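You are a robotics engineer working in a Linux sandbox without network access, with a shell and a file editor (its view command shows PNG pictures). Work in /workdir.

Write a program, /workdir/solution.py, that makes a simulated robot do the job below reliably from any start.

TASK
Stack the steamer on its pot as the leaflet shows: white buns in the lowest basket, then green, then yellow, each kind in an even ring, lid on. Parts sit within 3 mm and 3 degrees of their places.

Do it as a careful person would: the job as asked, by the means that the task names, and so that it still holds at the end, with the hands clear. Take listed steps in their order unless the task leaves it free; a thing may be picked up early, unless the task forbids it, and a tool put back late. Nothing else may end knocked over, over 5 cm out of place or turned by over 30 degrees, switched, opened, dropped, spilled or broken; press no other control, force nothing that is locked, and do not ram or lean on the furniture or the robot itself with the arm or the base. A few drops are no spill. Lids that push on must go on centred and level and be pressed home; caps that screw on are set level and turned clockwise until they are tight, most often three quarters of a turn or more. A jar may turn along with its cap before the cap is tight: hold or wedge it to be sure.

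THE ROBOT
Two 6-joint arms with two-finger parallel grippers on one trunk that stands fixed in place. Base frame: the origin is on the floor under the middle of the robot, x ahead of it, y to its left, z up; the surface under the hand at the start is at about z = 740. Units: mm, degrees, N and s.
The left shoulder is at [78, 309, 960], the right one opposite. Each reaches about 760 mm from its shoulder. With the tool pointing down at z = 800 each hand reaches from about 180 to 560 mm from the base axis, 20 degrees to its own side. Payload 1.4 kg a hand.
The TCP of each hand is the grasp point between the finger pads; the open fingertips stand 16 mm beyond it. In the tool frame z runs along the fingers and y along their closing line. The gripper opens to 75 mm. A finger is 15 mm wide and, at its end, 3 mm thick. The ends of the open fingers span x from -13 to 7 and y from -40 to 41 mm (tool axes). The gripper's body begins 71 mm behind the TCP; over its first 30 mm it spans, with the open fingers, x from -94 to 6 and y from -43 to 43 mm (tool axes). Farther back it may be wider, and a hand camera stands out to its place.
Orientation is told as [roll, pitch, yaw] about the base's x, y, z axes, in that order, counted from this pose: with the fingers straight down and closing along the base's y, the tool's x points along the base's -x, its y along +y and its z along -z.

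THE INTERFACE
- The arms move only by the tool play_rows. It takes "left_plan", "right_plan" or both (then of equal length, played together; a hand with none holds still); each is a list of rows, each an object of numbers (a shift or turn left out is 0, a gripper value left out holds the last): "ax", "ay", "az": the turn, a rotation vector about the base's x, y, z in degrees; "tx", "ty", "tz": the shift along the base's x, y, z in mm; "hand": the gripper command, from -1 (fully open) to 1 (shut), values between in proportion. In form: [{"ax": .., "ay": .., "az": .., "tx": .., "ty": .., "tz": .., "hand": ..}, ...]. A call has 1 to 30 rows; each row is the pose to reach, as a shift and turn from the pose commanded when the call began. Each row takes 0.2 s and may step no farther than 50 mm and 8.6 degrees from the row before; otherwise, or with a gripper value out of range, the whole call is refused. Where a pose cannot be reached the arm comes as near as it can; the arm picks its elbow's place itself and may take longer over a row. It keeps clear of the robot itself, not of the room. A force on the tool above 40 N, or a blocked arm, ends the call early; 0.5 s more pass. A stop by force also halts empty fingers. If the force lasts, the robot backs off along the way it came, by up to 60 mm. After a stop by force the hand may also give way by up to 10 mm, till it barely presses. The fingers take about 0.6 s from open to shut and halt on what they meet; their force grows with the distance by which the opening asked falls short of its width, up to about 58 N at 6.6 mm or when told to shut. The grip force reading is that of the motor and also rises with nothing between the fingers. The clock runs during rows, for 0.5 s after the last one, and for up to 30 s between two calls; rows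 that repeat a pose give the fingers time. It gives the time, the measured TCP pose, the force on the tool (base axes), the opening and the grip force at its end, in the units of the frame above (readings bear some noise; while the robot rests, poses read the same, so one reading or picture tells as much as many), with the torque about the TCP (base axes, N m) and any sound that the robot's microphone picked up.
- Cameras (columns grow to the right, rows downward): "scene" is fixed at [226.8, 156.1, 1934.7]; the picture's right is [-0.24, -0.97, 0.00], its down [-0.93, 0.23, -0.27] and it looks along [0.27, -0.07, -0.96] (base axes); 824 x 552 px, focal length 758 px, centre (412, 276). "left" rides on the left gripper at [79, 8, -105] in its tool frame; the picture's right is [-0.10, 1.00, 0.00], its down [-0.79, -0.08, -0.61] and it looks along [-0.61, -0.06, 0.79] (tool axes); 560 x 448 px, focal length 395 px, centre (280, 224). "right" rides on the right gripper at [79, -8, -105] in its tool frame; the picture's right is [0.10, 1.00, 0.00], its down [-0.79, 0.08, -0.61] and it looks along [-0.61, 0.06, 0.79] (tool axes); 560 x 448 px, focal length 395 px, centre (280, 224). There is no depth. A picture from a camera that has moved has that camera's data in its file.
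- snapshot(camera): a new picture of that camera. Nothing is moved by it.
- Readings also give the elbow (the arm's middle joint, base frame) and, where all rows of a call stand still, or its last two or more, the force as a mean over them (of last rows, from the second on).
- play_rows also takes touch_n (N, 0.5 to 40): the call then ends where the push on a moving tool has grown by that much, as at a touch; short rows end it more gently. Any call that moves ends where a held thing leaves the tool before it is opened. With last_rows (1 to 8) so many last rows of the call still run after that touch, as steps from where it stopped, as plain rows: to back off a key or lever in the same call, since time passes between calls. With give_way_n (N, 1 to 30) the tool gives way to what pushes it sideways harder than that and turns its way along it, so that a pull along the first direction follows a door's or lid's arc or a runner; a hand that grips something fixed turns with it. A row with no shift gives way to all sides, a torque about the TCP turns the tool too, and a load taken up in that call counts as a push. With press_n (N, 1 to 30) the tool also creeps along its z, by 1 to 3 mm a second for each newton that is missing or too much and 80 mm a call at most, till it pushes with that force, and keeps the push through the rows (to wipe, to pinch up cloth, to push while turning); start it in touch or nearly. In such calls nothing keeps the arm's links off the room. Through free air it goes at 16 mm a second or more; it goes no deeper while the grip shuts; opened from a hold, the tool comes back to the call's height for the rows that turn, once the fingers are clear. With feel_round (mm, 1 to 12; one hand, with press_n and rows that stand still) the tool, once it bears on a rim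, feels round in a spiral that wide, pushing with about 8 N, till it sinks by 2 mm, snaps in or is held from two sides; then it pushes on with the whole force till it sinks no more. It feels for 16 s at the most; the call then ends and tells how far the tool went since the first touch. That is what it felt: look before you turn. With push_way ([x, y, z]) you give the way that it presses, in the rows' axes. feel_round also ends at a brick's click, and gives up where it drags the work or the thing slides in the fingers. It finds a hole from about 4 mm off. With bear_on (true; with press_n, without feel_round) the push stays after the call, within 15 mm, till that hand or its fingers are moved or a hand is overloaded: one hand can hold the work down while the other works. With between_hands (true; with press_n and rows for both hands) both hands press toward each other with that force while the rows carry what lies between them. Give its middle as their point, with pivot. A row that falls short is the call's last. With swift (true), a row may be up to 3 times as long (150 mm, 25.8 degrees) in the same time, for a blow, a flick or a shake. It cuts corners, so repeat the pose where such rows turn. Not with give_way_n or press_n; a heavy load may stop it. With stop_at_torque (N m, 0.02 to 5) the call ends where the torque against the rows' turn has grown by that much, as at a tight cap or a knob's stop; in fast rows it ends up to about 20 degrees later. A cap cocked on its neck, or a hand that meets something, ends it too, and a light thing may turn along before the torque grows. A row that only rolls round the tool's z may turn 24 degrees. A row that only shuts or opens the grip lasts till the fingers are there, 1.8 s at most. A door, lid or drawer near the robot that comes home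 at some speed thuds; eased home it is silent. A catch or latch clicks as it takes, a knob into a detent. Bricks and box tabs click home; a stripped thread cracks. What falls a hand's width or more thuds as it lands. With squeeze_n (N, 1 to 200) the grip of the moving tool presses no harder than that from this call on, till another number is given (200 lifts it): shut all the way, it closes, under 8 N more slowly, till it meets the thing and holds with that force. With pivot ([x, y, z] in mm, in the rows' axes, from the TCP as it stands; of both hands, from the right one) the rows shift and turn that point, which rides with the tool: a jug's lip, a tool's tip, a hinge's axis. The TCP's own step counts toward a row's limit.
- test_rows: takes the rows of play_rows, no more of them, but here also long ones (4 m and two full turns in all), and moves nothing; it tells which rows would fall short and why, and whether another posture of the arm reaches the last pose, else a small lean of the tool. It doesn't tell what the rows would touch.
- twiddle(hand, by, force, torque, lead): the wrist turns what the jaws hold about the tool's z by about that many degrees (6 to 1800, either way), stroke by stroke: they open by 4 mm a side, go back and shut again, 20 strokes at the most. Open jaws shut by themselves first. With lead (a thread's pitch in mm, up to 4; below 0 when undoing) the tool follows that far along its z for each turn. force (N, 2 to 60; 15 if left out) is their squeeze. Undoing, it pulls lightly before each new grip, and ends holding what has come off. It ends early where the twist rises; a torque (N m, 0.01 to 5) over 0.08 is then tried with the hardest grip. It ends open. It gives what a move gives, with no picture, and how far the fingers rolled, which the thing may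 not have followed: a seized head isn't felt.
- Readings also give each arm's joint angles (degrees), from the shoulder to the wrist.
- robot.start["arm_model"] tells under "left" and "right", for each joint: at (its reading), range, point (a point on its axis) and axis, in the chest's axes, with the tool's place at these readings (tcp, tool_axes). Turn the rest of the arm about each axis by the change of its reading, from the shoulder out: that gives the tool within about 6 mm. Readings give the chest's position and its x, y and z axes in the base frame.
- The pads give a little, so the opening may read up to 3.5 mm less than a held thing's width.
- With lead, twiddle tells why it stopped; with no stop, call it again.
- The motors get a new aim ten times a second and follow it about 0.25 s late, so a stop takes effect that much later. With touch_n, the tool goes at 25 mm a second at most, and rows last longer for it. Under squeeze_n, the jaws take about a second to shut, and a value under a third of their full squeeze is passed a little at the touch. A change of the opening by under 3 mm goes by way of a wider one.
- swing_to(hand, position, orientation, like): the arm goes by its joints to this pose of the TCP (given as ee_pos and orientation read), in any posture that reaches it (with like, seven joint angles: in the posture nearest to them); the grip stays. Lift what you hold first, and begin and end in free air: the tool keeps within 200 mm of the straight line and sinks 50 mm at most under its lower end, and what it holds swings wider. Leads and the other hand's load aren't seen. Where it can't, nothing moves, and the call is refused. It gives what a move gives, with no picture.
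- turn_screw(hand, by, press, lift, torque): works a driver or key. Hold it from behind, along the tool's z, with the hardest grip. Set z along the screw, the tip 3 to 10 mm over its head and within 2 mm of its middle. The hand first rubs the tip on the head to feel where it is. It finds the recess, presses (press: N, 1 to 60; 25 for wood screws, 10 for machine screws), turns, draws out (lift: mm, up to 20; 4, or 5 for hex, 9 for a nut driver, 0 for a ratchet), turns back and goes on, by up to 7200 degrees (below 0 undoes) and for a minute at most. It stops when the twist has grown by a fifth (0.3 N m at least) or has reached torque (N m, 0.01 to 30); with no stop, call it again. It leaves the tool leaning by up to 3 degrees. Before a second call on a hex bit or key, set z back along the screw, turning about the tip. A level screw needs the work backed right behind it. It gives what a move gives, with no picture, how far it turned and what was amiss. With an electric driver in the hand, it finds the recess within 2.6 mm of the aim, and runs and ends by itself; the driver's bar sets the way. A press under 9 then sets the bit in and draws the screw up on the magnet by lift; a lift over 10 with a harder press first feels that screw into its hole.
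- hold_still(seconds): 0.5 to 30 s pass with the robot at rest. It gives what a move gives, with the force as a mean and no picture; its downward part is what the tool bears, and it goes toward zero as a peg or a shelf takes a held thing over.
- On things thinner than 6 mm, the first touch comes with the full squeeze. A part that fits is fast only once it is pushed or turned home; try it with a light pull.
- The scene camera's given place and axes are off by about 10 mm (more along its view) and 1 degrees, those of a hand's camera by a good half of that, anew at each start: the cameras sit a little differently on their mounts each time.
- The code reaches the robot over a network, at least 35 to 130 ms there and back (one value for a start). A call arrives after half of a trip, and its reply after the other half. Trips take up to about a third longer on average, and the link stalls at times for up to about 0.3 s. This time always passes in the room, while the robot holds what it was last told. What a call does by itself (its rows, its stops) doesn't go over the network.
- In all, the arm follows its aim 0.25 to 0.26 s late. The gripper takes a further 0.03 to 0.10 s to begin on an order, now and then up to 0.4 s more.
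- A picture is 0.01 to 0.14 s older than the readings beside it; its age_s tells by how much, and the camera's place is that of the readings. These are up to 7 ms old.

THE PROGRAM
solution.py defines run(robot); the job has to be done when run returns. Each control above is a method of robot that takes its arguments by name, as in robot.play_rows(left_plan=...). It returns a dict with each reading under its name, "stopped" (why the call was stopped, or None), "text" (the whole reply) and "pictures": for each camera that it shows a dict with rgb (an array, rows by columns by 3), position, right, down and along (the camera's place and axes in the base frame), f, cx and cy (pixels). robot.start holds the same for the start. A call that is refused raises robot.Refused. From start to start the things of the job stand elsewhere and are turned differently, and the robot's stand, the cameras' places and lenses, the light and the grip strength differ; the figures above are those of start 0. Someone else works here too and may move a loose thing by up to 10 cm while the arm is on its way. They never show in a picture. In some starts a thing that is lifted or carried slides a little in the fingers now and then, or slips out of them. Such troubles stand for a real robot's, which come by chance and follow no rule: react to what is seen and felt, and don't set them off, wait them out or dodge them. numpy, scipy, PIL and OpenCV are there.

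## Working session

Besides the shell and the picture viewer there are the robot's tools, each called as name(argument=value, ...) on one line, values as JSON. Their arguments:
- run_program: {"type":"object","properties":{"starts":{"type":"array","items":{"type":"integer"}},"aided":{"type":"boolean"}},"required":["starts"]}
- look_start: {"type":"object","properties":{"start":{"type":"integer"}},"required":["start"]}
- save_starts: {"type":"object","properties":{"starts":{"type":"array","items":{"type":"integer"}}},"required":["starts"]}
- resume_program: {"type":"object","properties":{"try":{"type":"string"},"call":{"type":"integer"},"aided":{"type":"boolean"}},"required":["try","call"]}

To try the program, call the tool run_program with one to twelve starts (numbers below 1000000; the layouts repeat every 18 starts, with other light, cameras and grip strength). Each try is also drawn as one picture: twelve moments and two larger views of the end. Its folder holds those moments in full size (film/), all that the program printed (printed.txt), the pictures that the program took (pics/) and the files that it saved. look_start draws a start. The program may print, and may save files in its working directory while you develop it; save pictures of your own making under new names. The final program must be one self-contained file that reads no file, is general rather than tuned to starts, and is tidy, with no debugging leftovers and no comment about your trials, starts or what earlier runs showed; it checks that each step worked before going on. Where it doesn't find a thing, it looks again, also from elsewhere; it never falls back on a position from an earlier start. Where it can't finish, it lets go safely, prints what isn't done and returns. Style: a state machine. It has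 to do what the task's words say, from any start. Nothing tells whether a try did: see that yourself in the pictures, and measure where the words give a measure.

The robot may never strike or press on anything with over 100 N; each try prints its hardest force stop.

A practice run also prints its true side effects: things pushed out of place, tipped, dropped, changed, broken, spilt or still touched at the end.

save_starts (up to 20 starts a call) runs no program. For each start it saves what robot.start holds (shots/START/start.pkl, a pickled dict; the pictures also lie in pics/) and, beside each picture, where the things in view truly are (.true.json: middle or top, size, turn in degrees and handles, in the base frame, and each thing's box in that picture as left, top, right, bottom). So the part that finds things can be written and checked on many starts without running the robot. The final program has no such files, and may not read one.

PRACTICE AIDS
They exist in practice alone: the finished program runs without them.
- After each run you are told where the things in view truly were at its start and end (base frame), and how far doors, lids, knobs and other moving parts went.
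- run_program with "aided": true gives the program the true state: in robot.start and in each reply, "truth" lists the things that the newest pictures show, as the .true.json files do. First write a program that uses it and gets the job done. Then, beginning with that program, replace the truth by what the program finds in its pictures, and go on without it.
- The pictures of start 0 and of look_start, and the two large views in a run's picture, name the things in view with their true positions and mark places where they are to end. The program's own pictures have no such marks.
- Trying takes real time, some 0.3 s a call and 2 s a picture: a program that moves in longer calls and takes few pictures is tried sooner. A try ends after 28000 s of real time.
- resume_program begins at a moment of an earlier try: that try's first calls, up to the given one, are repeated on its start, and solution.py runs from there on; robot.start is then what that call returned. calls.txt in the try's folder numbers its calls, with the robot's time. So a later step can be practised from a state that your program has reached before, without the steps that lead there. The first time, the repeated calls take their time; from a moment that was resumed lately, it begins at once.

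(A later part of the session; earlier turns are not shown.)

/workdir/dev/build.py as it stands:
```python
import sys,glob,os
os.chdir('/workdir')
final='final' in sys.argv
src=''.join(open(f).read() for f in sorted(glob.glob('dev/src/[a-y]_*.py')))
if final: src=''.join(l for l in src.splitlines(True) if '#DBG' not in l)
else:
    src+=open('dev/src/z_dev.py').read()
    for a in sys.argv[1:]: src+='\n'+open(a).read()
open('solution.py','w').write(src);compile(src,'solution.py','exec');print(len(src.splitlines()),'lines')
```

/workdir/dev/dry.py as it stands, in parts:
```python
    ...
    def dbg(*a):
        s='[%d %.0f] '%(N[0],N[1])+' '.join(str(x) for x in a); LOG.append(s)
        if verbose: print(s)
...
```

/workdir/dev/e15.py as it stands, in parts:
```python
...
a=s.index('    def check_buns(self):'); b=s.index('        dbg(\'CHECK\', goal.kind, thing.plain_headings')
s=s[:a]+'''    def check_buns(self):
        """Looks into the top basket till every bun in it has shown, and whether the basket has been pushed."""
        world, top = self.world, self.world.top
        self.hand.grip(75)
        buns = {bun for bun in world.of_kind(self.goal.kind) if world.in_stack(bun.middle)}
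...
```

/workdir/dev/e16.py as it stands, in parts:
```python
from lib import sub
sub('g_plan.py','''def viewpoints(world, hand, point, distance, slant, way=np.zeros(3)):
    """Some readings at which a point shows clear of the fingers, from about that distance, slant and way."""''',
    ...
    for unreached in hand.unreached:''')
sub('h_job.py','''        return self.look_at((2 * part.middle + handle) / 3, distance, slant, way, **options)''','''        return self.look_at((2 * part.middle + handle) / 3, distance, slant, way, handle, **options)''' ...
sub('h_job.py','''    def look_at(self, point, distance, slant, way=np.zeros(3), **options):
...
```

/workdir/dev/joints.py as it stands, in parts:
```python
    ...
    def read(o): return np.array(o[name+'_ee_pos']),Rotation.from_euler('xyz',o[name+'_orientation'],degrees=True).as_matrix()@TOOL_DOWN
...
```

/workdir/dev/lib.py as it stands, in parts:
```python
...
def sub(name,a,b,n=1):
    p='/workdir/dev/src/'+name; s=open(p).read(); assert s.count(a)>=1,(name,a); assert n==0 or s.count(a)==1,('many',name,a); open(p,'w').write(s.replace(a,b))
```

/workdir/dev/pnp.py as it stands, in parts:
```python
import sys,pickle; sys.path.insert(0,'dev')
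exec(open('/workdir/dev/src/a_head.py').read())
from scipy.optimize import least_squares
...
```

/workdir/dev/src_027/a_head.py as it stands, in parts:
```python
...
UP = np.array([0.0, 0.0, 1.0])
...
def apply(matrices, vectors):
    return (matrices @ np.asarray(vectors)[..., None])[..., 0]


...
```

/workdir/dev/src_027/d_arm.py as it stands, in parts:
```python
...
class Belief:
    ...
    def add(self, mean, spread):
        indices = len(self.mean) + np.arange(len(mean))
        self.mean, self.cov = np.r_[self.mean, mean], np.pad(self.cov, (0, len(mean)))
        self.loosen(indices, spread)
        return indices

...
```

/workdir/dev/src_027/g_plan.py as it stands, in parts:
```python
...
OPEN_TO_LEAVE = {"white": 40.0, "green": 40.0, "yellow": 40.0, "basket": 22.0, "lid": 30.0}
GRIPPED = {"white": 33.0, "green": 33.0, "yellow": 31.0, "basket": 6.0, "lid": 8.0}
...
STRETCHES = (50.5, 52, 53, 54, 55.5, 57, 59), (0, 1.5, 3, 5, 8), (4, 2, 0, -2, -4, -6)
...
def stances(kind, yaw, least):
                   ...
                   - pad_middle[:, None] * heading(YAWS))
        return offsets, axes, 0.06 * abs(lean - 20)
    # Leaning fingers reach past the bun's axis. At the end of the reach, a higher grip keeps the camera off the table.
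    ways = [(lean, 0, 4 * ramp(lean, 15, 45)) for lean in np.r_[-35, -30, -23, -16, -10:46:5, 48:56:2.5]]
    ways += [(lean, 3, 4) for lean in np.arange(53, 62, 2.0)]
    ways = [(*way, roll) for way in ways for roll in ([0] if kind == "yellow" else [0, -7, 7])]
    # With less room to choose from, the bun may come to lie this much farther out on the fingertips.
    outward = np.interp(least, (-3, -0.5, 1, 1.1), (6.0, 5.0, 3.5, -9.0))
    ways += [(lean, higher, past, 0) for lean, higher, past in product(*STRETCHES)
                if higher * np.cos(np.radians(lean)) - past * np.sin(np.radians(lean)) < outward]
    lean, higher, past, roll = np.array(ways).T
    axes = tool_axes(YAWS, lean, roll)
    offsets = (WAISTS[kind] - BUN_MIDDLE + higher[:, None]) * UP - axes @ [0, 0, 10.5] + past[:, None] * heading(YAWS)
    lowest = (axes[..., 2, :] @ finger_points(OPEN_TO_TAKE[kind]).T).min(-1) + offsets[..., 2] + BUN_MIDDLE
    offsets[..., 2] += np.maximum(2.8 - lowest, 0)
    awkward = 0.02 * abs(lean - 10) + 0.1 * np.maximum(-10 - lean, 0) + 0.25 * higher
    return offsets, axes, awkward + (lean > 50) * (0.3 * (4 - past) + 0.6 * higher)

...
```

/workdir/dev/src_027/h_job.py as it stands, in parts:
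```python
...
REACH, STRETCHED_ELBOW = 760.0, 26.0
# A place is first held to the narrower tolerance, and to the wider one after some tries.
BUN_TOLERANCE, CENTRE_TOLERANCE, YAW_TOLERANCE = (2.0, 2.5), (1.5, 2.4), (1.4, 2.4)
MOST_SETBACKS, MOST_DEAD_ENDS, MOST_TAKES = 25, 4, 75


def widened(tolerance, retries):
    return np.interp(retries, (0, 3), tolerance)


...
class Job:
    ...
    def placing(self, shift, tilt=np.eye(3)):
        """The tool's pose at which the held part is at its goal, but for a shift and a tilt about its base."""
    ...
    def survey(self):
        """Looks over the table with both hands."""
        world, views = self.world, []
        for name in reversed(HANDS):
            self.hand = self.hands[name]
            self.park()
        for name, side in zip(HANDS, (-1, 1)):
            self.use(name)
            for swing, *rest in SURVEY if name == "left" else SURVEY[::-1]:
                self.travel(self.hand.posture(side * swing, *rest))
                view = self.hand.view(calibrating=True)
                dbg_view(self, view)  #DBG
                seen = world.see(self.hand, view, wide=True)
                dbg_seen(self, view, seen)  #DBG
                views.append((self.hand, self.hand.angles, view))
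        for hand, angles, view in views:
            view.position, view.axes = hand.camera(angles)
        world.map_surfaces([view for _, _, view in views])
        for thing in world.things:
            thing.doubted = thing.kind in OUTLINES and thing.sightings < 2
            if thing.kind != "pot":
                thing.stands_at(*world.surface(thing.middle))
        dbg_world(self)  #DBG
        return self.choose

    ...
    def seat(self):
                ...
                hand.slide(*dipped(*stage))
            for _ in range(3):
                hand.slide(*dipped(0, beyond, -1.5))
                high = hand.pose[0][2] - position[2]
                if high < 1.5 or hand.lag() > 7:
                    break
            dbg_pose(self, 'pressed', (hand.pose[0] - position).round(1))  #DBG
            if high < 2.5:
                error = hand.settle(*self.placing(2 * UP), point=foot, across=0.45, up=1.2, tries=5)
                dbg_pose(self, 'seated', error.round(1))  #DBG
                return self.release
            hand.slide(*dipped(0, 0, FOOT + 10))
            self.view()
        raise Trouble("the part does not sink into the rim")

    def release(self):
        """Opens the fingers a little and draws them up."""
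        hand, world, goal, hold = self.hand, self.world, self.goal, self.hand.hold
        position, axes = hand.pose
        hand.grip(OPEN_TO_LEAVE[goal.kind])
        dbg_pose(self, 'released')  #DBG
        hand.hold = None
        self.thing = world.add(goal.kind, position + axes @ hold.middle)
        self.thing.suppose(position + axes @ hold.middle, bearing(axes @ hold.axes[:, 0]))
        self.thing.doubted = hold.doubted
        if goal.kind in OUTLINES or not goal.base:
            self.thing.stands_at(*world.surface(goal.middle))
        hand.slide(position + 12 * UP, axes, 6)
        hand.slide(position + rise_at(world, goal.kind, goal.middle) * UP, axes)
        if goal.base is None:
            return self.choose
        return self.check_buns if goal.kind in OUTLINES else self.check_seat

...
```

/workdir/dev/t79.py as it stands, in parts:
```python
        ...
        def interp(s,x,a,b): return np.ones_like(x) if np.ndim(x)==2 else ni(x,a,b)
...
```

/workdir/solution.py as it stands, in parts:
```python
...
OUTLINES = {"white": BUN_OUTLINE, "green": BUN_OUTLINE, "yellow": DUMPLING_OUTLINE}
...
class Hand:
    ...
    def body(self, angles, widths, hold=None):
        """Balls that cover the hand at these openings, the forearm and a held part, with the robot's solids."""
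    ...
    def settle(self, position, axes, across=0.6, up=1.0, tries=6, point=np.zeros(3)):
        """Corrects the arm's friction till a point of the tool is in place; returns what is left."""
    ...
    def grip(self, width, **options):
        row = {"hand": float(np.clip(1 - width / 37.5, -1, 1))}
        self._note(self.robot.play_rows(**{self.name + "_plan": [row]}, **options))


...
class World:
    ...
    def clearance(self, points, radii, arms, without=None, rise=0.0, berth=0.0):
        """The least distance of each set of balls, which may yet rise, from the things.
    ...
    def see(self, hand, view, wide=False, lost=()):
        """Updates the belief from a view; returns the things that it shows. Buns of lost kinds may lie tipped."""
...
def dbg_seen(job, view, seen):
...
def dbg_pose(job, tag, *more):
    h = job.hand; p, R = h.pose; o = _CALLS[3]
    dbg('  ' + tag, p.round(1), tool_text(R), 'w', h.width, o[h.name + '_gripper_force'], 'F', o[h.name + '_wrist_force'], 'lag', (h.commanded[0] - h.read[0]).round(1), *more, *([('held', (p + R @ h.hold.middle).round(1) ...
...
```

```bash
cd /workdir; grep "CHECK\|CHOSEN\|TROUBLE\|  pot \|set-down" runs/027_start232/debug.txt | sed 's/in tool.*goal/goal/; s/expected.*found//; s/  */ /g' | cut -c1-130 | awk '/set-down/{printf " | %s %s", $7, $8; next} / pot b/{printf " | pot %s %s %s %s", $7,$8,$9,$10; next} /CHECK/{$1=$2=$3=$4=$5=""; printf " |%s", $0; next} {printf "\n%s", $0}' | grep -v "right\|75[0-9]\.* *\] None$" | cut -c1-270 | head -50; grep -B8 -A3 "stopped on its way" runs/027_start242/debug.txt | cut -c1-200 | head -20
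```

```text
[30 51 9] CHOSEN left basket [388.2 292.9 797.9] tool (-24 20 -0) goal [515.4 90.7 861.9] -0.3975804246691359 | clear 12.9 | clear 12.8 | pot [ 0.6 0.3 -0.4] |     1 [-0.2 0.1 -0.8] pot [0.6 0.2 0.9] True [0. 0. 1.]
[69 110 12] CHOSEN left white [ 436.9 -128.6 757.2] tool (-168 -0 7) goal [485.1 113.7 831. ] None | clear 2.4 | pot [ 0.5 0.3 -0.6] |     [[-1.7, -0.6, -0.2]]
[119 204 17] CHOSEN left white [403.6 -80.5 757. ] tool (-12 10 -7) goal [484.8 69.3 831.4] None | clear 1.8 | pot [ 0.7 -0.2 -0. |     [[-1.7, 0.1, -0.2], [1.3, 0.2, 0.1]]
[144 240 18] CHOSEN left white [ 446.1 -279.5 757. ] tool (-48 53 -7) goal [528. 127.1 831.5] None | clear 2.4 | pot [ 0.7 -0.3 0. |     [[-0.8, 0.4, 0.1], [1.3, 0.4, -0.1], [-1.3, 0.3, -0.3]]
[186 317 21] CHOSEN left white [403.7 -80.1 757. ] tool (-54 40 0) goal [527.4 54.5 831.7] None | clear 3.8 | pot [ 0.8 -0.6 0. |     [[-0.8, 0.6, 0.1], [-0.1, 0.7, -0.4], [0.0, -0.6, 0.0], [1.3, 0.5, -0.1]]
[234 392 24] CHOSEN left white [403.3 -80.6 757. ] tool (-48 35 0) goal [553.9 90.5 831.8] None | clear 4.0 | pot [ 0.8 -0.6 0.1] |     [[2.1, 0.2, 0.1], [0.0, -0.7, 0.2], [1.4, 0.2, 0.0], [-0.7, 0.4, 0.2], [-1.6, 0.3, -0.2]]
[258 426 26] CHOSEN left white [483.1 113.8 831.4] tool (-36 15 0) goal [484.7 113.4 831.7] None | clear 1.3 | pot [ 0.9 -0.5 0.1] |     [[1.3, 0.9, 0.1], [-1.0, 0.3, 0.7], [-0.6, -0.4, 0.0], [-0.4, -0.5, 0.6], [1.7, 0.2, 0.5]]
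[278 457 27] CHOSEN left white [555.6 90.8 832. ] tool (0 40 0) goal [553.8 90.6 831.5] None | clear 2.6 | pot [ 0.9 -0.7 -0. |     [[-1.2, 0.3, 0.8], [1.2, 0.7, 0.2], [-0.6, -0.3, 0.1], [-0.6, -0.4, 0.7], [1.2, 1.5, 0.1]]
[308 496 28] CHOSEN left white [554.9 92. 831.5] tool (-6 40 0) goal [553.7 90.4 831.4] None | clear 2.6 | pot [ 0.9 -0.7 0. |     [[1.3, 1.4, 0.2], [-1.3, 0.3, 0.9], [-0.4, -0.4, 0.8], [0.7, -0.2, 0.1], [0.8, -0.9, 0.1]]
[327 524 30] CHOSEN left white [485.6 69.9 831.6] tool (0 10 -7) goal [484.4 68.5 831.4] None | clear 1.9 | pot [ 1. -0.2 0.1] |     [[-1.4, -0.0, 1.0], [-0.6, -0.7, 0.8], [0.6, -1.4, 0.1], [0.1, 1.5, 0.0], [0.8, -1.2, 0.5]]
[346 555 31] CHOSEN left white [484.9 67.3 831.5] tool (24 10 -7) goal [484.3 68.8 831.4] None | clear 3.9 | pot [ 1.1 -0.1 0.2] |     [[-1.2, 0.1, 1.0], [-1.2, 1.9, 0.1], [-0.5, -0.7, 0.7], [0.7, -1.3, 0.6], [-1.2, 1.9, 0.1], [-0.4, -0.1,
[368 587 34] CHOSEN left white [483.4 115.7 831.5] tool (-18 5 7) goal [484.6 113.7 831.3] None | clear 2.8 | pot [1.1 0.3 0.2] yaw |     [[-0.5, -1.5, 0.0], [-2.0, -0.2, 1.1], [-0.3, -0.9, 0.8], [0.9, -2.2, 0.3], [0.7, -1.1, 0.8]]
[390 624 36] CHOSEN left white [525.5 127.4 832.3] tool (60 50 -7) goal [527.4 127.6 831.3] None | clear 3.6 | pot [ 0.9 -0. 0. |     [[-1.4, -1.8, 0.3], [0.0, -0.7, 0.8], [0.8, -0.9, 0.6], [1.4, -1.4, 0.0], [1.4, -1.4, 0.0], [0.0, -0.7, 0
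[419 660 38] CHOSEN left basket [384.7 458.3 797.7] tool (18 20 0) goal [515.6 91.3 908.3] -0.18943090138040453 | clear 12.2 | clear 12.2 | pot [ 0.1 -0.2 0.1] |     1 [ 0.1 -0.3 0.6] pot [ 0.1 -0.1 0.8] True [0. 0. 1.]
[453 710 40] CHOSEN left green [330.7 84.3 752.8] tool (-48 10 -0) goal [484.9 113.6 878.9] None | clear 3.3 | pot [ 0.1 -0.2 0.2] |     [[0.4, 0.4, -0.1]]
[498 791 44] CHOSEN left green [339.8 16. 753. ] tool (-42 15 -7) goal [484.8 68.8 878.4] None | clear 1.8 | pot [ 0.1 -0.2 0.1] |     [[0.6, 1.1, -0.1], [2.4, -0.2, -0.0]]
[521 826 45] CHOSEN left green [487.3 68.8 878.4] tool (24 15 -7) goal [484.8 69. 878.4] None | clear 3.0 | pot [0.3 0.5 0.1] yaw |     [[0.1, 1.4, 0.4], [-1.8, -1.8, 0.0]]
[544 860 47] CHOSEN left green [483.2 67.3 878.3] tool (24 10 -7) goal [485. 69.1 878.3] None | clear 4.0 | pot [0.3 0.6 0.2] yaw |     [[-0.2, 2.0, 0.5], [-0.3, 0.4, -0.1]]
[567 894 48] CHOSEN left green [484.9 116. 878.7] tool (-30 15 7) goal [485.1 114. 878.2] None | clear 2.1 | pot [ 0.6 -0. 0.2] |     [[-0.5, -0.4, -0.0], [-0.4, -2.4, -0.2]]
[594 934 50] CHOSEN left green [484.5 66.3 878.3] tool (24 10 -7) goal [485. 68.7 878.4] None | clear 3.0 | pot [0.5 0. 0.2] yaw |     [[-0.5, 0.1, 0.0], [0.3, 0.6, -0.0]]
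[617 970 51] CHOSEN left green [ 390.2 -276.5 756.7] tool (-48 56 0) goal [527.7 127.4 878.4] None | clear 2.3 | clear 2.5 | clear 2.6 | pot [0.5 0.1 0.2] yaw |     [[1.6, -0.8, 0.0], [-0.8, -0.1, -0.0], [0.2, 0.6, -0.1]]
[672 1063 55] CHOSEN left green [340. 16.1 753. ] tool (-90 40 0) goal [527.4 54.8 878.5] None | clear 4.6 | pot [ 0.6 -0. 0.2] |     [[-0.1, 0.4, 0.0], [-1.0, 0.1, -0.0], [0.3, 0.6, -0.2], [1.8, -0.7, 0.0]]
[697 1101 57] CHOSEN left green [529.4 126.6 878.5] tool (48 56 -0) goal [527.6 127.4 878.5] None | clear 2.8 | clear 2.5 | clear 2.5 | pot [ 0.5 -0.1 0.1] |     [[0.1, 0.3, -0.0], [0.3, 0.6, -0.2], [0.6, -0.6, 0.0], [-2.6, 0.4, -0.1]]
[730 1149 59] CHOSEN left green [482.1 114. 878.5] tool (-18 10 7) goal [484.7 113.6 878.6] None | clear 1.1 | pot [ 1.9 -0.3 0.4] |     [[-0.3, 0.7, 0.0], [-0.5, -0.3, 0.2], [-1.7, -1.6, 0.0], [0.0, 0.4, -0.2]]
[750 1184 61] CHOSEN left green [483.6 111.9 878.5] tool (-42 15 -7) goal [485.3 113.5 878.5] None | clear 1.7 | pot [ 0.9 -2. 0.3] |     [[0.5, 0.6, 0.5], [-0.6, 1.8, 0.6], [-0.2, 2.7, 0.0], [0.3, 1.7, 0.0]]
[771 1219 63] CHOSEN left green [484.4 71.3 878.5] tool (18 10 -7) goal [484.1 69.5 878.5] None | clear 4.3 | pot [ 0.8 -2. 0.2] |     [[-0.6, 1.8, 0.5], [0.5, 0.7, 0.5], [0.1, 2.5, 0.2], [0.1, 0.0, 0.0]]
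[791 1250 64] CHOSEN left green [526.2 57.6 879. ] tool (-60 40 -7) goal [526.7 55.8 878.5] None | clear 4.4 | pot [ 0.6 -2.1 0. |     [[0.4, 0.8, 0.6], [-0.1, -1.7, 0.0], [-0.1, 2.7, 0.3], [-0.1, 0.1, 0.7]]
[819 1290 65] CHOSEN left green [484. 117.4 878.6] tool (-24 10 7) goal [484.1 114.7 878.4] None | clear 2.9 | pot [ 0.6 -1.9 0.2] |     [[-0.4, -1.9, 0.1], [0.5, 0.6, 0.6], [-2.2, -0.4, 0.1], [-0.4, -1.7, 0.7]]
[839 1323 67] CHOSEN left green [483.8 68.1 879.1] tool (24 10 -7) goal [484.2 69.8 878.4] None | clear 2.6 | pot [ 0.7 -1.9 0.1] |     [[-0.3, -2.0, 0.0], [0.2, 0.6, 0.7], [-2.4, -0.5, 0.5], [0.1, 0.3, -0.0]]
[860 1354 69] CHOSEN left green [526.6 53.9 878.4] tool (-66 45 -7) goal [526.9 55.9 878.4] None | clear 5.7 | pot [ 0.7 -2. 0.1] |     [[-2.4, -0.4, 0.6], [-0.5, 0.4, -0.0], [0.2, 0.7, 0.7], [0.1, 0.5, 0.6]]
[884 1389 70] CHOSEN left green [482. 114.3 878.9] tool (-42 15 -7) goal [484.4 114.7 878.3] None | clear 2.3 | pot [ 0.7 -1.9 0.1] |     [[0.6, 1.0, 0.7], [-0.9, 0.4, 0.5], [-0.2, 0.5, 0.7], [0.1, -1.4, 0.1]]
[914 1444 72] TROUBLE a bun was not where it had been seen 
[947 1503 76] CHOSEN left green [340. 15.5 753. ] tool (-48 35 0) goal [553.4 92.1 878.3] None | clear 2.4 | pot [ 0.7 -1.7 0.4] |     [[-0.8, 0.3, 0.5], [-0.2, 0.2, 0.6], [0.7, 0.8, 0.7], [0.2, -1.6, 0.1], [1.4, 0.6, 0.1]]
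[975 1542 77] CHOSEN left basket [551.6 294.4 797.4] tool (36 25 0) goal [515.4 92.4 955.3] 0.1902244727920443 | clear 11.6 | clear 11.6 | pot [ 0.7 -0.8 0.3] |     1 [-0.7 0.2 -0.1] pot [ 0.7 -0.8 0.6] True [0. 0. 1.]
[1008 1608 83] CHOSEN left yellow [301.1 -83.8 753. ] tool (-150 25 0) goal [480.3 92.2 925.2] None | clear 1.8 | pot [ 0.9 -0.8 0.4] |     [[2.3, 0.7, 0.1]]
[1034 1650 84] CHOSEN left yellow [483.2 93. 925.4] tool (0 25 0) goal [480.9 92.3 925.3] None | clear 3.1 | pot [ 0.9 -0.8 0.4] |     [[-0.6, -0.9, -0.0]]
[1058 1683 85] CHOSEN left yellow [ 467. -191.8 756.8] tool (-54 45 0) goal [515.6 126.8 925.7] None | clear 1.4 | pot [ 1. -0.3 0.3] |     [[1.8, 0.5, 0.2], [-0.8, -1.4, -0.0]]
[1082 1727 86] CHOSEN left yellow [517.2 127.5 925.8] tool (42 45 0) goal [515.4 127. 925.6] None | clear 2.9 | pot [ 0.9 -0.3 0.2] |     [[0.1, 0.5, 0.1], [-0.9, -1.4, 0.2]]
[1103 1762 87] CHOSEN left yellow [ 549.2 -210.4 757. ] tool (-48 57 0) goal [515.3 57.3 925.4] None | clear 5.6 | clear 5.6 | clear 5.7 | pot [ 0.9 -0.4 0.3] |     [[0.3, 0.6, -0.0], [-0.7, -1.3, 0.1], [0.7, -0.4, 0.0]]
[1163 1864 90] CHOSEN left yellow [339.8 16.1 753. ] tool (-66 35 0) goal [549.9 91.9 925.5] None | clear 6.6 | pot [ 0.6 -0.8 0.3] |     [[0.9, -0.1, 0.1], [-0.5, -1.1, 0.1], [0.6, 1.1, 0.1], [0.3, 1.2, 0.2]]
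[1187 1903 91] CHOSEN left lid [548.1 459.8 767.7] tool (-89 -0 35) goal [515.3 91.4 972.4] 0.15258080172566618 | clear 14.1 | clear 14.1 | clear 14.0
[1219 1953 95] pot lid 3 [1.1 1.2 0.2] yaw -0.5 False |     1 [-1.3 -1.9 -0.3] pot [1.1 1.3 0.7] True [0. 0. 1.]
[1219 1953 95] TROUBLE the part does not sit true on the stack 
[1220 1955 95] CHOSEN left lid [514. 89.5 972.2] tool (-91 -0 35) goal [515.3 91.4 972.5] 0.16567915798755112 | clear 14.2 | clear 14.3 | clear 14.2
[1249 1993 98] pot lid 3 [0.5 0.8 0.2] yaw 0.2 False |     1 [-0.4 -1.1 -0.3] pot [0.5 0.8 0. ] True [0. 0. 1.]
[392 582 35]   slide [ 0.6 -0.2  1.3] [-0.1 -0.1 -0. ] err [ 0.2  0.  -0.6] lag [ 1.8 -0.8 -1.6]
[392 582 35]   before grip [546.5  46.5 762.2] (6 15 -7) w 50.0 0.1 F [-2.6, 1.5, 0.3] lag [ 1.8 -0.8 -1.6] [ 0.2  0.  -0.6]
[393 584 35]   gripped [546.2  46.7 760.3] (6 15 -7) w 32.0 6.4 F [-0.9, -0.5, -0.3] lag [ 2.1 -1.   0.3] ('held', [549.1, 45.4, 752.9])
[394 586 35]   slide [ 0.1  0.2 40. ] [ 0. -0.  0.] err [-1.9  0.2 -7.8] lag [ 4.1 -1.1  8.2]
[394 586 35] STATE carry
[394 586 35]   set-down yaw 309.0 clear 1.5 tool (-45 15 -7)
[394 586 35]   low green 375 [839 942 950 956 959 959 955 949 939] [839 816 857 870 957 959 955 949 939]
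[395 588 35] CUT left stopped in row 8 (left hand): the held thing left the tool; the commanded pose is now the measured one [] 271.205695764954
[396 591 35] TROUBLE the arm was stopped on its way 
[396 591 35] STATE recover
[397 593 35]   slide [ 0.   0.1 15. ] [ 0. -0.  0.] err [-1.7  0.4 -5.3] lag [ 2.  -1.7  7.5]
[397 593 35] STATE choose
```

```bash
cd /workdir/dev; cat > e1.py <<'EOF'
from lib import *
sub('h_job.py','''# A place is first held to the narrower tolerance, and to the wider one after some tries.
BUN_TOLERANCE, CENTRE_TOLERANCE, YAW_TOLERANCE = (2.0, 2.5), (1.5, 2.4), (1.4, 2.4)
MOST_SETBACKS, MOST_DEAD_ENDS, MOST_TAKES = 25, 4, 75
''','''# What a place is held to at first, and by how much that grows each time the part is set anew.
BUN_TOLERANCE, CENTRE_TOLERANCE, YAW_TOLERANCE, WIDEST_TOLERANCE = (2.0, 0.1), (1.5, 0.3), (1.4, 0.3), 2.5
MOST_SETBACKS, MOST_DEAD_ENDS, MOST_TAKES = 25, 4, 90
''')
sub('h_job.py','''    return np.interp(retries, (0, 3), tolerance)
''','''    first, step = tolerance
    return np.minimum(first + step * np.array(retries), WIDEST_TOLERANCE)
''')
sub('h_job.py','''        hand.grip(OPEN_TO_LEAVE[goal.kind])
        dbg_pose(self, 'released')  #DBG
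''','''        opening = OPEN_TO_LEAVE[goal.kind]
        if goal.kind in OUTLINES and goal.base:
            # The fingers must push neither the basket nor a neighbour.
            room = world.clearance(*hand.body(hand.angles, opening), berth=None)
            opening = np.interp(room, (1.4, 3.4), (GRIPPED[goal.kind] + 4.3, opening))
            dbg('  room', room.round(1), opening.round(1))  #DBG
        hand.grip(opening)
        dbg_pose(self, 'released')  #DBG
''')
sub('g_plan.py','''in product(*STRETCHES)
                if higher''','''in product(*STRETCHES)
             if higher''')
EOF
python3 e1.py; rm e1.py; (timeout 200 python3 dry.py 5 3 v > /tmp/d1.txt 2>&1 & timeout 200 python3 dry.py 16 1 v > /tmp/d2.txt 2>&1; wait); for f in /tmp/d1.txt /tmp/d2.txt; do grep "  room" $f | awk '{printf "%s/%s ", $4,$5}'; echo; grep "^layout\|TROUBLE" $f | cut -c1-200|head -5; done; cd ..; python3 dev/build.py final; awk 'length>120' solution.py | head; grep -n "dbg\|DBG" solution.py | head; sed -n 1,14p solution.py
```

```text
4.2/40.0 2.6/39.0 3.5/40.0 4.6/40.0 3.5/40.0 5.4/40.0 3.0/39.5 2.0/38.2 4.6/40.0 3.4/39.9 4.0/40.0 2.0/36.8 7.7/40.0 7.3/40.0 
layout 5 ['The steamer is stacked and filled.'] calls 632 t 1175 cpu 29 takes 29 setbacks 0 worst -4.0 353 pwwwwwbgggggbyyyybl
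4.3/40.0 2.3/38.5 2.7/39.0 4.6/40.0 3.3/39.8 4.2/40.0 2.5/38.7 3.2/39.8 4.1/40.0 3.5/40.0 4.5/40.0 2.5/37.8 7.7/40.0 6.5/40.0 
layout 16 ['The steamer is stacked and filled.'] calls 597 t 1098 cpu 31 takes 28 setbacks 0 worst -2.0 366 pwwwwwbgggggbyyyybl
2458 lines
"""Stacks a bamboo steamer on its pot and fills it as its leaflet shows.

The arms' readings are some degrees off, so every picture of a known part
refines a model of each arm's error, and every grasp and set-down is aimed
from a picture taken just before it. Units: mm, degrees, N.
"""
from contextlib import suppress
from copy import copy
from itertools import chain, islice, product

import cv2
import numpy as np
from scipy.spatial.transform import Rotation
```

```bash
cd /workdir; sed -n 50,110p dev/src/a_head.py; grep -v "#DBG" dev/src/d_arm.py; sed -n 280,300p dev/src/h_job.py | grep -v "#DBG"
python3 - <<'EOF'
import ast,re,collections
s=open('/workdir/solution.py').read(); t=ast.parse(s)
words=collections.Counter(re.findall(r'[A-Za-z_]\w*',s))
names=set()
for n in ast.walk(t):
    if isinstance(n,(ast.FunctionDef,ast.ClassDef)): names.add(n.name)
    if isinstance(n,ast.Name) and isinstance(n.ctx,ast.Store): names.add(n.id)
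    if isinstance(n,ast.Attribute) and isinstance(n.ctx,ast.Store): names.add(n.attr)
    if isinstance(n,ast.alias): names.add(n.asname or n.name)
print('used once:',[n for n in names if words[n]==1])
for f in ast.walk(t):
    if isinstance(f,ast.FunctionDef):
        st={n.id for n in ast.walk(f) if isinstance(n,ast.Name) and isinstance(n.ctx,ast.Store)}|{a.arg for a in f.args.args}
        ld={n.id for n in ast.walk(f) if isinstance(n,ast.Name) and isinstance(n.ctx,ast.Load)}
        if st-ld-{'_','self'}: print(f.name,st-ld-{'_','self'})
EOF
```

```text
TRUNK_FRONT, TRUNK_SIDE, ROOM_SIDE = 70.0, 170.0, 660.0
PLATE_FRONT, PLATE_SIDE, PLATE_TOP, PLATE_BOTTOM = 165.0, 445.0, 858.0, 818.0


# ---------------------------------------------------------------- geometry

def turn(rotvec):
    """Matrix of a rotation vector in degrees."""
    return Rotation.from_rotvec(rotvec, degrees=True).as_matrix()


def about(axis, degrees):
    """Matrices of turns about the x, y or z axis."""
    a = np.radians(degrees)
    i, j = (axis + 1) % 3, (axis + 2) % 3
    matrix = np.zeros(np.shape(a) + (3, 3))
    matrix[..., axis, axis] = 1
    matrix[..., i, i] = matrix[..., j, j] = np.cos(a)
    matrix[..., j, i], matrix[..., i, j] = np.sin(a), -np.sin(a)
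    return matrix


def apply(matrices, vectors):
    return (matrices @ np.asarray(vectors)[..., None])[..., 0]


def rotvec_of(matrix):
    return Rotation.from_matrix(matrix).as_rotvec(degrees=True)


def tool_axes(yaw, lean, roll=0.0):
    """Tool orientation whose fingers lean from the vertical toward the heading yaw."""
    return about(2, yaw) @ about(1, -lean) @ about(0, roll) @ TOOL_DOWN


def tilt_to(axis):
    """The least turn that takes the vertical to an axis."""
    across = np.cross(UP, axis)
    return turn(np.degrees(np.arctan2(np.linalg.norm(across), axis[2])) * unit(across + 1e-12))


def unit(v):
    return v / np.linalg.norm(v, axis=-1, keepdims=True)


def heading(degrees):
    a = np.radians(degrees)
    return np.stack([np.cos(a), np.sin(a), np.zeros_like(a)], -1)


def bearing(v):
    return float(np.degrees(np.arctan2(v[1], v[0])))


def wrap(angle, period=360.0):
    return (angle + period / 2) % period - period / 2


def ramp(x, low, high):
    return np.clip((x - low) / (high - low), 0.0, 1.0)



# ---------------------------------------------------------------- the arms

class Kinematics:
    """An arm as a swing, three pitch joints, a side joint and a roll; works on arrays of poses."""

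    def __init__(self, model, chest):
        used = [0, 1, 3, 4, 5, 6]
        points = np.array(model["point"])[used] + chest
        axes = unit(np.array(model["axis"])[used])
        tool = Rotation.from_matrix(np.array(model["tool_axes"]).T).as_matrix()
        tcp = np.array(model["tcp"]) + chest
        wrist = points[4] + axes[4] * ((points[5] - points[4]) @ axes[4])
        self.base = np.r_[points[0, :2], points[1, 2]]
        self.shoulder = np.linalg.norm(points[1] - self.base)
        self.links = np.linalg.norm(np.diff(np.vstack([points[1:4], wrist]), axis=0), axis=1)
        self.tcp = (tcp - wrist) @ tool
        angles = self.angles(tcp, tool)[0]
        swung = about(2, angles[0])
        own = [UP] + [swung[:, 1]] * 3 + [swung @ about(1, angles[1:4].sum())[:, 0], tool[:, 2]]
        travel = np.array(model["range"])[used] - np.array(model["at"])[used, None]
        self.limits = np.sort(angles[:, None] + np.sign((axes * own).sum(1))[:, None] * travel)
        self.limits += [2.0, -2.0]
        self.limits[2] = ELBOW_RANGE

    def angles(self, position, axes):
        """The joint angles for a tool pose, and the millimetres of reach that are left."""
        wrist = position - axes @ self.tcp - self.base
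        swing = np.degrees(np.arctan2(wrist[..., 1], wrist[..., 0]))
        local = about(2, -swing) @ axes
        pitch = np.arctan2(local[..., 0, 2], local[..., 2, 2]) % (2 * np.pi)
        upper, fore, last = self.links
        out = np.hypot(wrist[..., 0], wrist[..., 1]) - self.shoulder - last * np.sin(pitch)
        up = wrist[..., 2] - last * np.cos(pitch)
        span = np.hypot(out, up)
        bend = np.arccos(np.clip((span ** 2 - upper ** 2 - fore ** 2) / (2 * upper * fore), -1, 1))
        lift = np.arctan2(out, up) - np.arctan2(fore * np.sin(bend), upper + fore * np.cos(bend))
        others = [lift, bend, pitch - lift - bend, -np.arcsin(local[..., 1, 2]),
                  np.arctan2(local[..., 1, 0], local[..., 1, 1])]
        return np.stack([swing] + [np.degrees(a) for a in others], -1), upper + fore - span

    def reaches(self, positions, axes):
        angles = self.angles(positions, axes)[0]
        return ((angles > self.limits[:, 0] - 1.5) & (angles < self.limits[:, 1] + 1.5)).all(-1)

    def chain(self, angles):
        """Shoulder, elbow, forearm's end, wrist and TCP, with the tool's axes."""
        swung = about(2, angles[..., 0])
        points = [self.base + self.shoulder * swung[..., 0]]
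        for k, length in enumerate(self.links):
            link = swung @ about(1, angles[..., 1:k + 2].sum(-1))
            points.append(points[-1] + length * link[..., 2])
        axes = link @ about(0, angles[..., 4]) @ about(2, angles[..., 5])
        return np.stack(points + [points[-1] + axes @ self.tcp], -2), axes

    def weights(self, angles):
        """The torques of the arm's own weight on the pitch and side joints, in N m."""
        points, axes = self.chain(angles)
        shoulder, elbow, end, wrist, _ = np.moveaxis(points, -2, 0)
        middles = [(shoulder + elbow) / 2, (elbow + end) / 2, wrist, wrist + 75 * axes[..., 2]]
        swung = about(2, angles[..., 0])
        side = (swung @ about(1, angles[..., 1:4].sum(-1)))[..., 0]
        joints = [(shoulder, swung[..., 1]), (elbow, swung[..., 1]), (end, swung[..., 1]), (wrist, side)]
        return np.stack([sum((np.cross(middle - point, -0.0098 * mass * UP) * axis).sum(-1)
                             for middle, mass in list(zip(middles, LINK_MASSES))[k:])
                         for k, (point, axis) in enumerate(joints)], -1)


class Belief:
    """A Kalman filter over the arms' errors and the places of the things."""

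    def __init__(self):
        self.mean, self.cov = np.zeros(0), np.zeros((0, 0))

    def add(self, mean, spread):
        indices = len(self.mean) + np.arange(len(mean))
        self.mean, self.cov = np.r_[self.mean, mean], np.pad(self.cov, (0, len(mean)))
        self.loosen(indices, spread)
        return indices

    def loosen(self, indices, spread):
        self.cov[indices, indices] += np.square(spread)

    def fade(self, indices, kept, spread):
        """Forgets part of what is known of errors that wander."""
        self.mean[indices] *= kept
        self.cov[indices] *= kept[:, None]
        self.cov[:, indices] *= kept
        self.loosen(indices, spread * np.sqrt(1 - kept ** 2))

    def correct(self, indices, misfit, noise, gate=np.inf):
        """Takes in a measurement unless its surprise, which is returned, passes the gate.

        misfit maps rows of the indexed values to rows of differences that should be zero.
        """
        start = values = self.mean[indices]
        nudges = np.vstack([np.zeros(len(indices)), 1e-3 * np.eye(len(indices))])
        for _ in range(2):
            rows = misfit(values + nudges)
            slopes = (rows[1:] - rows[0]).T / 1e-3
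            error = rows[0] + slopes @ (start - values)
            shared = self.cov[:, indices] @ slopes.T
            weight = np.linalg.inv(slopes @ shared[indices] + noise)
            step = -shared @ weight @ error
            values = start + step[indices]
        surprise = float(error @ weight @ error)
        if surprise < gate:
            self.mean = self.mean + step
            self.cov = self.cov - shared @ weight @ shared.T
            self.cov = (self.cov + self.cov.T) / 2
        return surprise


class ArmModel:
    """Where a tool truly is, given its joint readings and the believed errors.

    The errors are joint offsets, their wandering part, sag per N m, the mount's
    tilt and shift, and a twist of the tool.
    """

    WANDER = np.array([0.07, 0.07, 0.09, 0.13, 0.13, 0.13])

    def __init__(self, kinematics, belief, angles):
        self.kinematics, self.belief, self.angles_seen = kinematics, belief, angles
        self.indices = belief.add(np.r_[np.zeros(12), 0.1, 0.2, 0.7, 0.7, np.zeros(8)],
                                  np.r_[2.5, 2.5, 2.5, 3.5, 2.5, 2.5, self.WANDER, 0.1, 0.15, 0.5, 0.5,
                                        0.6, 1.0, 25, 25, 25, 0.6, 0.6, 0.6])
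        read = kinematics.chain(angles)[0][-1]
        belief.correct(self.indices, lambda errors: self.tool(angles, errors)[0] - read, 12.0 ** 2 * np.eye(3))

    def arrive(self, angles):
        self.belief.fade(self.indices[6:12], np.exp(-(abs(angles - self.angles_seen) + 0.3) / 15), self.WANDER)
        self.angles_seen = angles

    def doubt(self):
        self.belief.loosen(self.indices[6:12], 3 * self.WANDER)

    @staticmethod
    def _frames(errors):
        return (about(0, errors[..., 16]) @ about(1, errors[..., 17]),
                about(0, errors[..., 21]) @ about(1, errors[..., 22]) @ about(2, errors[..., 23]))

    def links(self, angles, errors=None):
        """The true points of the chain and the true axes of the tool."""
        errors = self.belief.mean[self.indices] if errors is None else errors
        true = angles + errors[..., :6] + errors[..., 6:12]
        true[..., 1:5] += errors[..., 12:16] * self.kinematics.weights(angles)
        points, axes = self.kinematics.chain(true)
        (tilt, twist), base = self._frames(errors), self.kinematics.base
        return base + (points - base) @ np.swapaxes(tilt, -1, -2) + errors[..., None, 18:21], tilt @ axes @ twist

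    def tool(self, angles, errors=None):
        points, axes = self.links(angles, errors)
        return points[..., -1, :], axes

    def solve(self, position, axes):
        """The readings at which the tool truly has a pose, and the room left to reach and joint limits."""
        errors, kinematics = self.belief.mean[self.indices], self.kinematics
        tilt, twist = self._frames(errors)
        true, spare = kinematics.angles(kinematics.base + (position - errors[18:21] - kinematics.base) @ tilt,
                                        tilt.T @ axes @ twist.T)
        sagged = true - errors[:6] - errors[6:12]
        angles = sagged.copy()
        for _ in range(2):
            angles[..., 1:5] = sagged[..., 1:5] - errors[12:16] * kinematics.weights(angles)
        room = np.minimum(angles - kinematics.limits[:, 0], kinematics.limits[:, 1] - angles)
        return angles, np.minimum(spare, room.min(-1))
        if world.top and world.top.kind == "lid":
            return self.finish
        goal, things = self.next_goal() if world.top else (None, [])
        things.sort(key=lambda thing: thing.apart(left.kinematics.base) * (-1 if thing.kind in OUTLINES else 1))
        for self.thing in things:
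            if self.thing.doubted and not world.in_stack(self.thing.middle):
                return self.examine
        sound = [thing for thing in things if not (thing.doubted or thing.tipped)]
        for least in CLEARANCES:
            options = chain(((thing, self.direct(thing, goal, least)) for thing in sound),
                            ((thing, self.relay(thing, goal, least)) for thing in sound[::-1]
                             if least < 0 or not world.in_stack(thing.middle)),
                            ((thing, self.righting(thing, least)) for thing in things if thing not in sound))
            for thing, plan in options:
                if plan:
                    self.least_clearance = min(least - 1, -1.5)
                    return self._chosen(thing, *plan)
        world.forget(*things)
        self.sought, self.dead_ends = [], self.dead_ends + 1
        raise Trouble("the next part is not found or cannot be gripped")
used once: ['apply']
survey {'seen'}
seat {'error'}
```

```bash
cd /workdir/dev; cat > e1.py <<'EOF'
from lib import *
sub('a_head.py','''def apply(matrices, vectors):
    return (matrices @ np.asarray(vectors)[..., None])[..., 0]


''','')
sub('h_job.py','''                seen = world.see(self.hand, view, wide=True)
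                dbg_seen(self, view, seen)  #DBG
''','''                world.see(self.hand, view, wide=True)
''')
sub('h_job.py','''                error = hand.settle(*self.placing(2 * UP), point=foot, across=0.45, up=1.2, tries=5)
                dbg_pose(self, 'seated', error.round(1))  #DBG
''','''                hand.settle(*self.placing(2 * UP), point=foot, across=0.45, up=1.2, tries=5)
                dbg_pose(self, 'seated')  #DBG
''')
p='/workdir/dev/src/a_head.py'; s=open(p).read(); open(p,'w').write(s.rstrip('\n')+'\n')
EOF
python3 e1.py; rm e1.py; timeout 200 python3 dry.py 1 2 | head -3 | cut -c1-200; cd ..; python3 dev/build.py final; python3 - <<'EOF'
import re
s=open('/workdir/solution.py').read()
print([s[:m.start()].count('\n') for m in re.finditer(r'\n{4,}',s)], [s[m.start()-3:m.start()] for m in re.finditer(r'# -{20}',s)])
EOF
grep -n "^ *#" solution.py | cut -c1-140 | head -70
```

```text
layout 1 ['The steamer is stacked and filled.'] calls 419 t 720 cpu 16 takes 18 setbacks 0 worst 2.0 82 pwwwwwbgggggbyyyybl
     STATE search 1 23
     STATE examine 2 177 302
2453 lines
[529] ['\n\n\n', ')\n\n', '\n\n\n', '\n\n\n', '\n\n\n', '\n\n\n', '\n\n\n', '\n\n\n', '\n\n\n', '\n\n\n']
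19:# The parts. Outlines are (radius, height) pairs.
40:# The leaflet: each basket's kind of bun, their number and their ring's radius.
43:# The robot. A finger's edge is (x, thickness, z) in the tool's frame.
54:# ---------------------------------------------------------------- geometry
107:# ---------------------------------------------------------------- pictures
181:            # The cameras wash the colour out of what is brightly lit.
280:# ---------------------------------------------------------------- buns
469:# ---------------------------------------------------------------- rims
534:# ---------------------------------------------------------------- fingers, handles and slats
733:    # Radius, height, the side that shows (1 toward the camera, -1 away, 0 both) and the edge's polarity.
763:# ---------------------------------------------------------------- the arms
931:# ---------------------------------------------------------------- the hands
1150:        # In free air the tool trails its command only by the joints' friction.
1169:        # With the elbow nearly straight, a command that reaches too far or too short throws the tool up or down.
1199:# ---------------------------------------------------------------- the things on the table
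1310:        # The pot's (x, y, heading) in the frame of the stack's top part.
1350:    # -- surfaces
1452:    # -- seeing
1618:# ---------------------------------------------------------------- planning
1624:# Grips on a bun at the end of the reach: the fingers' lean, how far above its waist and how far past its axis.
1627:# The room asked for round the hand's generous hull, less and less till a grip is found.
1629:# How far a travelling tool may hang below its command.
1647:    # Leaning fingers reach past the bun's axis. At the end of the reach, a higher grip keeps the camera off the table.
1651:    # With less room to choose from, the bun may come to lie this much farther out on the fingertips.
1691:        # Leaning backward brings the fingers' roots down to the rim.
1732:            # A bun may have to do with what room its place has.
1851:        # Near its ends a path need not be much clearer than they are.
1861:# ---------------------------------------------------------------- the job
1865:# What a place is held to at first, and by how much that grows each time the part is set anew.
1903:        # Makes up for a part's last miss, as (x, y, heading) in the frame of the stack's top part.
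1915:    # -- moving and looking
1996:            # A round bun creeps a little toward the fingertips as it is let go.
2000:    # -- what is to be done next
2081:    # -- states
2153:            # The arm errs in part as it did the last time at that place.
2210:            # While its fingers move, a stretched arm trembles free of its friction and drifts toward its command.
2212:        # A hard squeeze would pop a bun out from between the very tips.
2301:        # Moves across the arm's reach keep their height best.
2312:            # The joints' friction carries the foot on as the levelling begins.
2333:            # The fingers must push neither the basket nor a neighbour.
```

```bash
cd /workdir; python3 - <<'EOF'
import glob
for f in sorted(glob.glob('dev/src/[a-y]_*.py')):
    s=open(f).read().strip('\n')+'\n'
    open(f,'w').write(s if 'a_head' in f else '\n\n'+s)
EOF
python3 dev/build.py final; rm -rf dev/src_028; cp -r dev/src dev/src_028; cp solution.py dev/solution_028.py; awk 'length>120' solution.py | wc -l; grep -n "open(\|pickle\|truth" solution.py | head
```

```text
2453 lines
0
1480:        def in_the_open(point):
```

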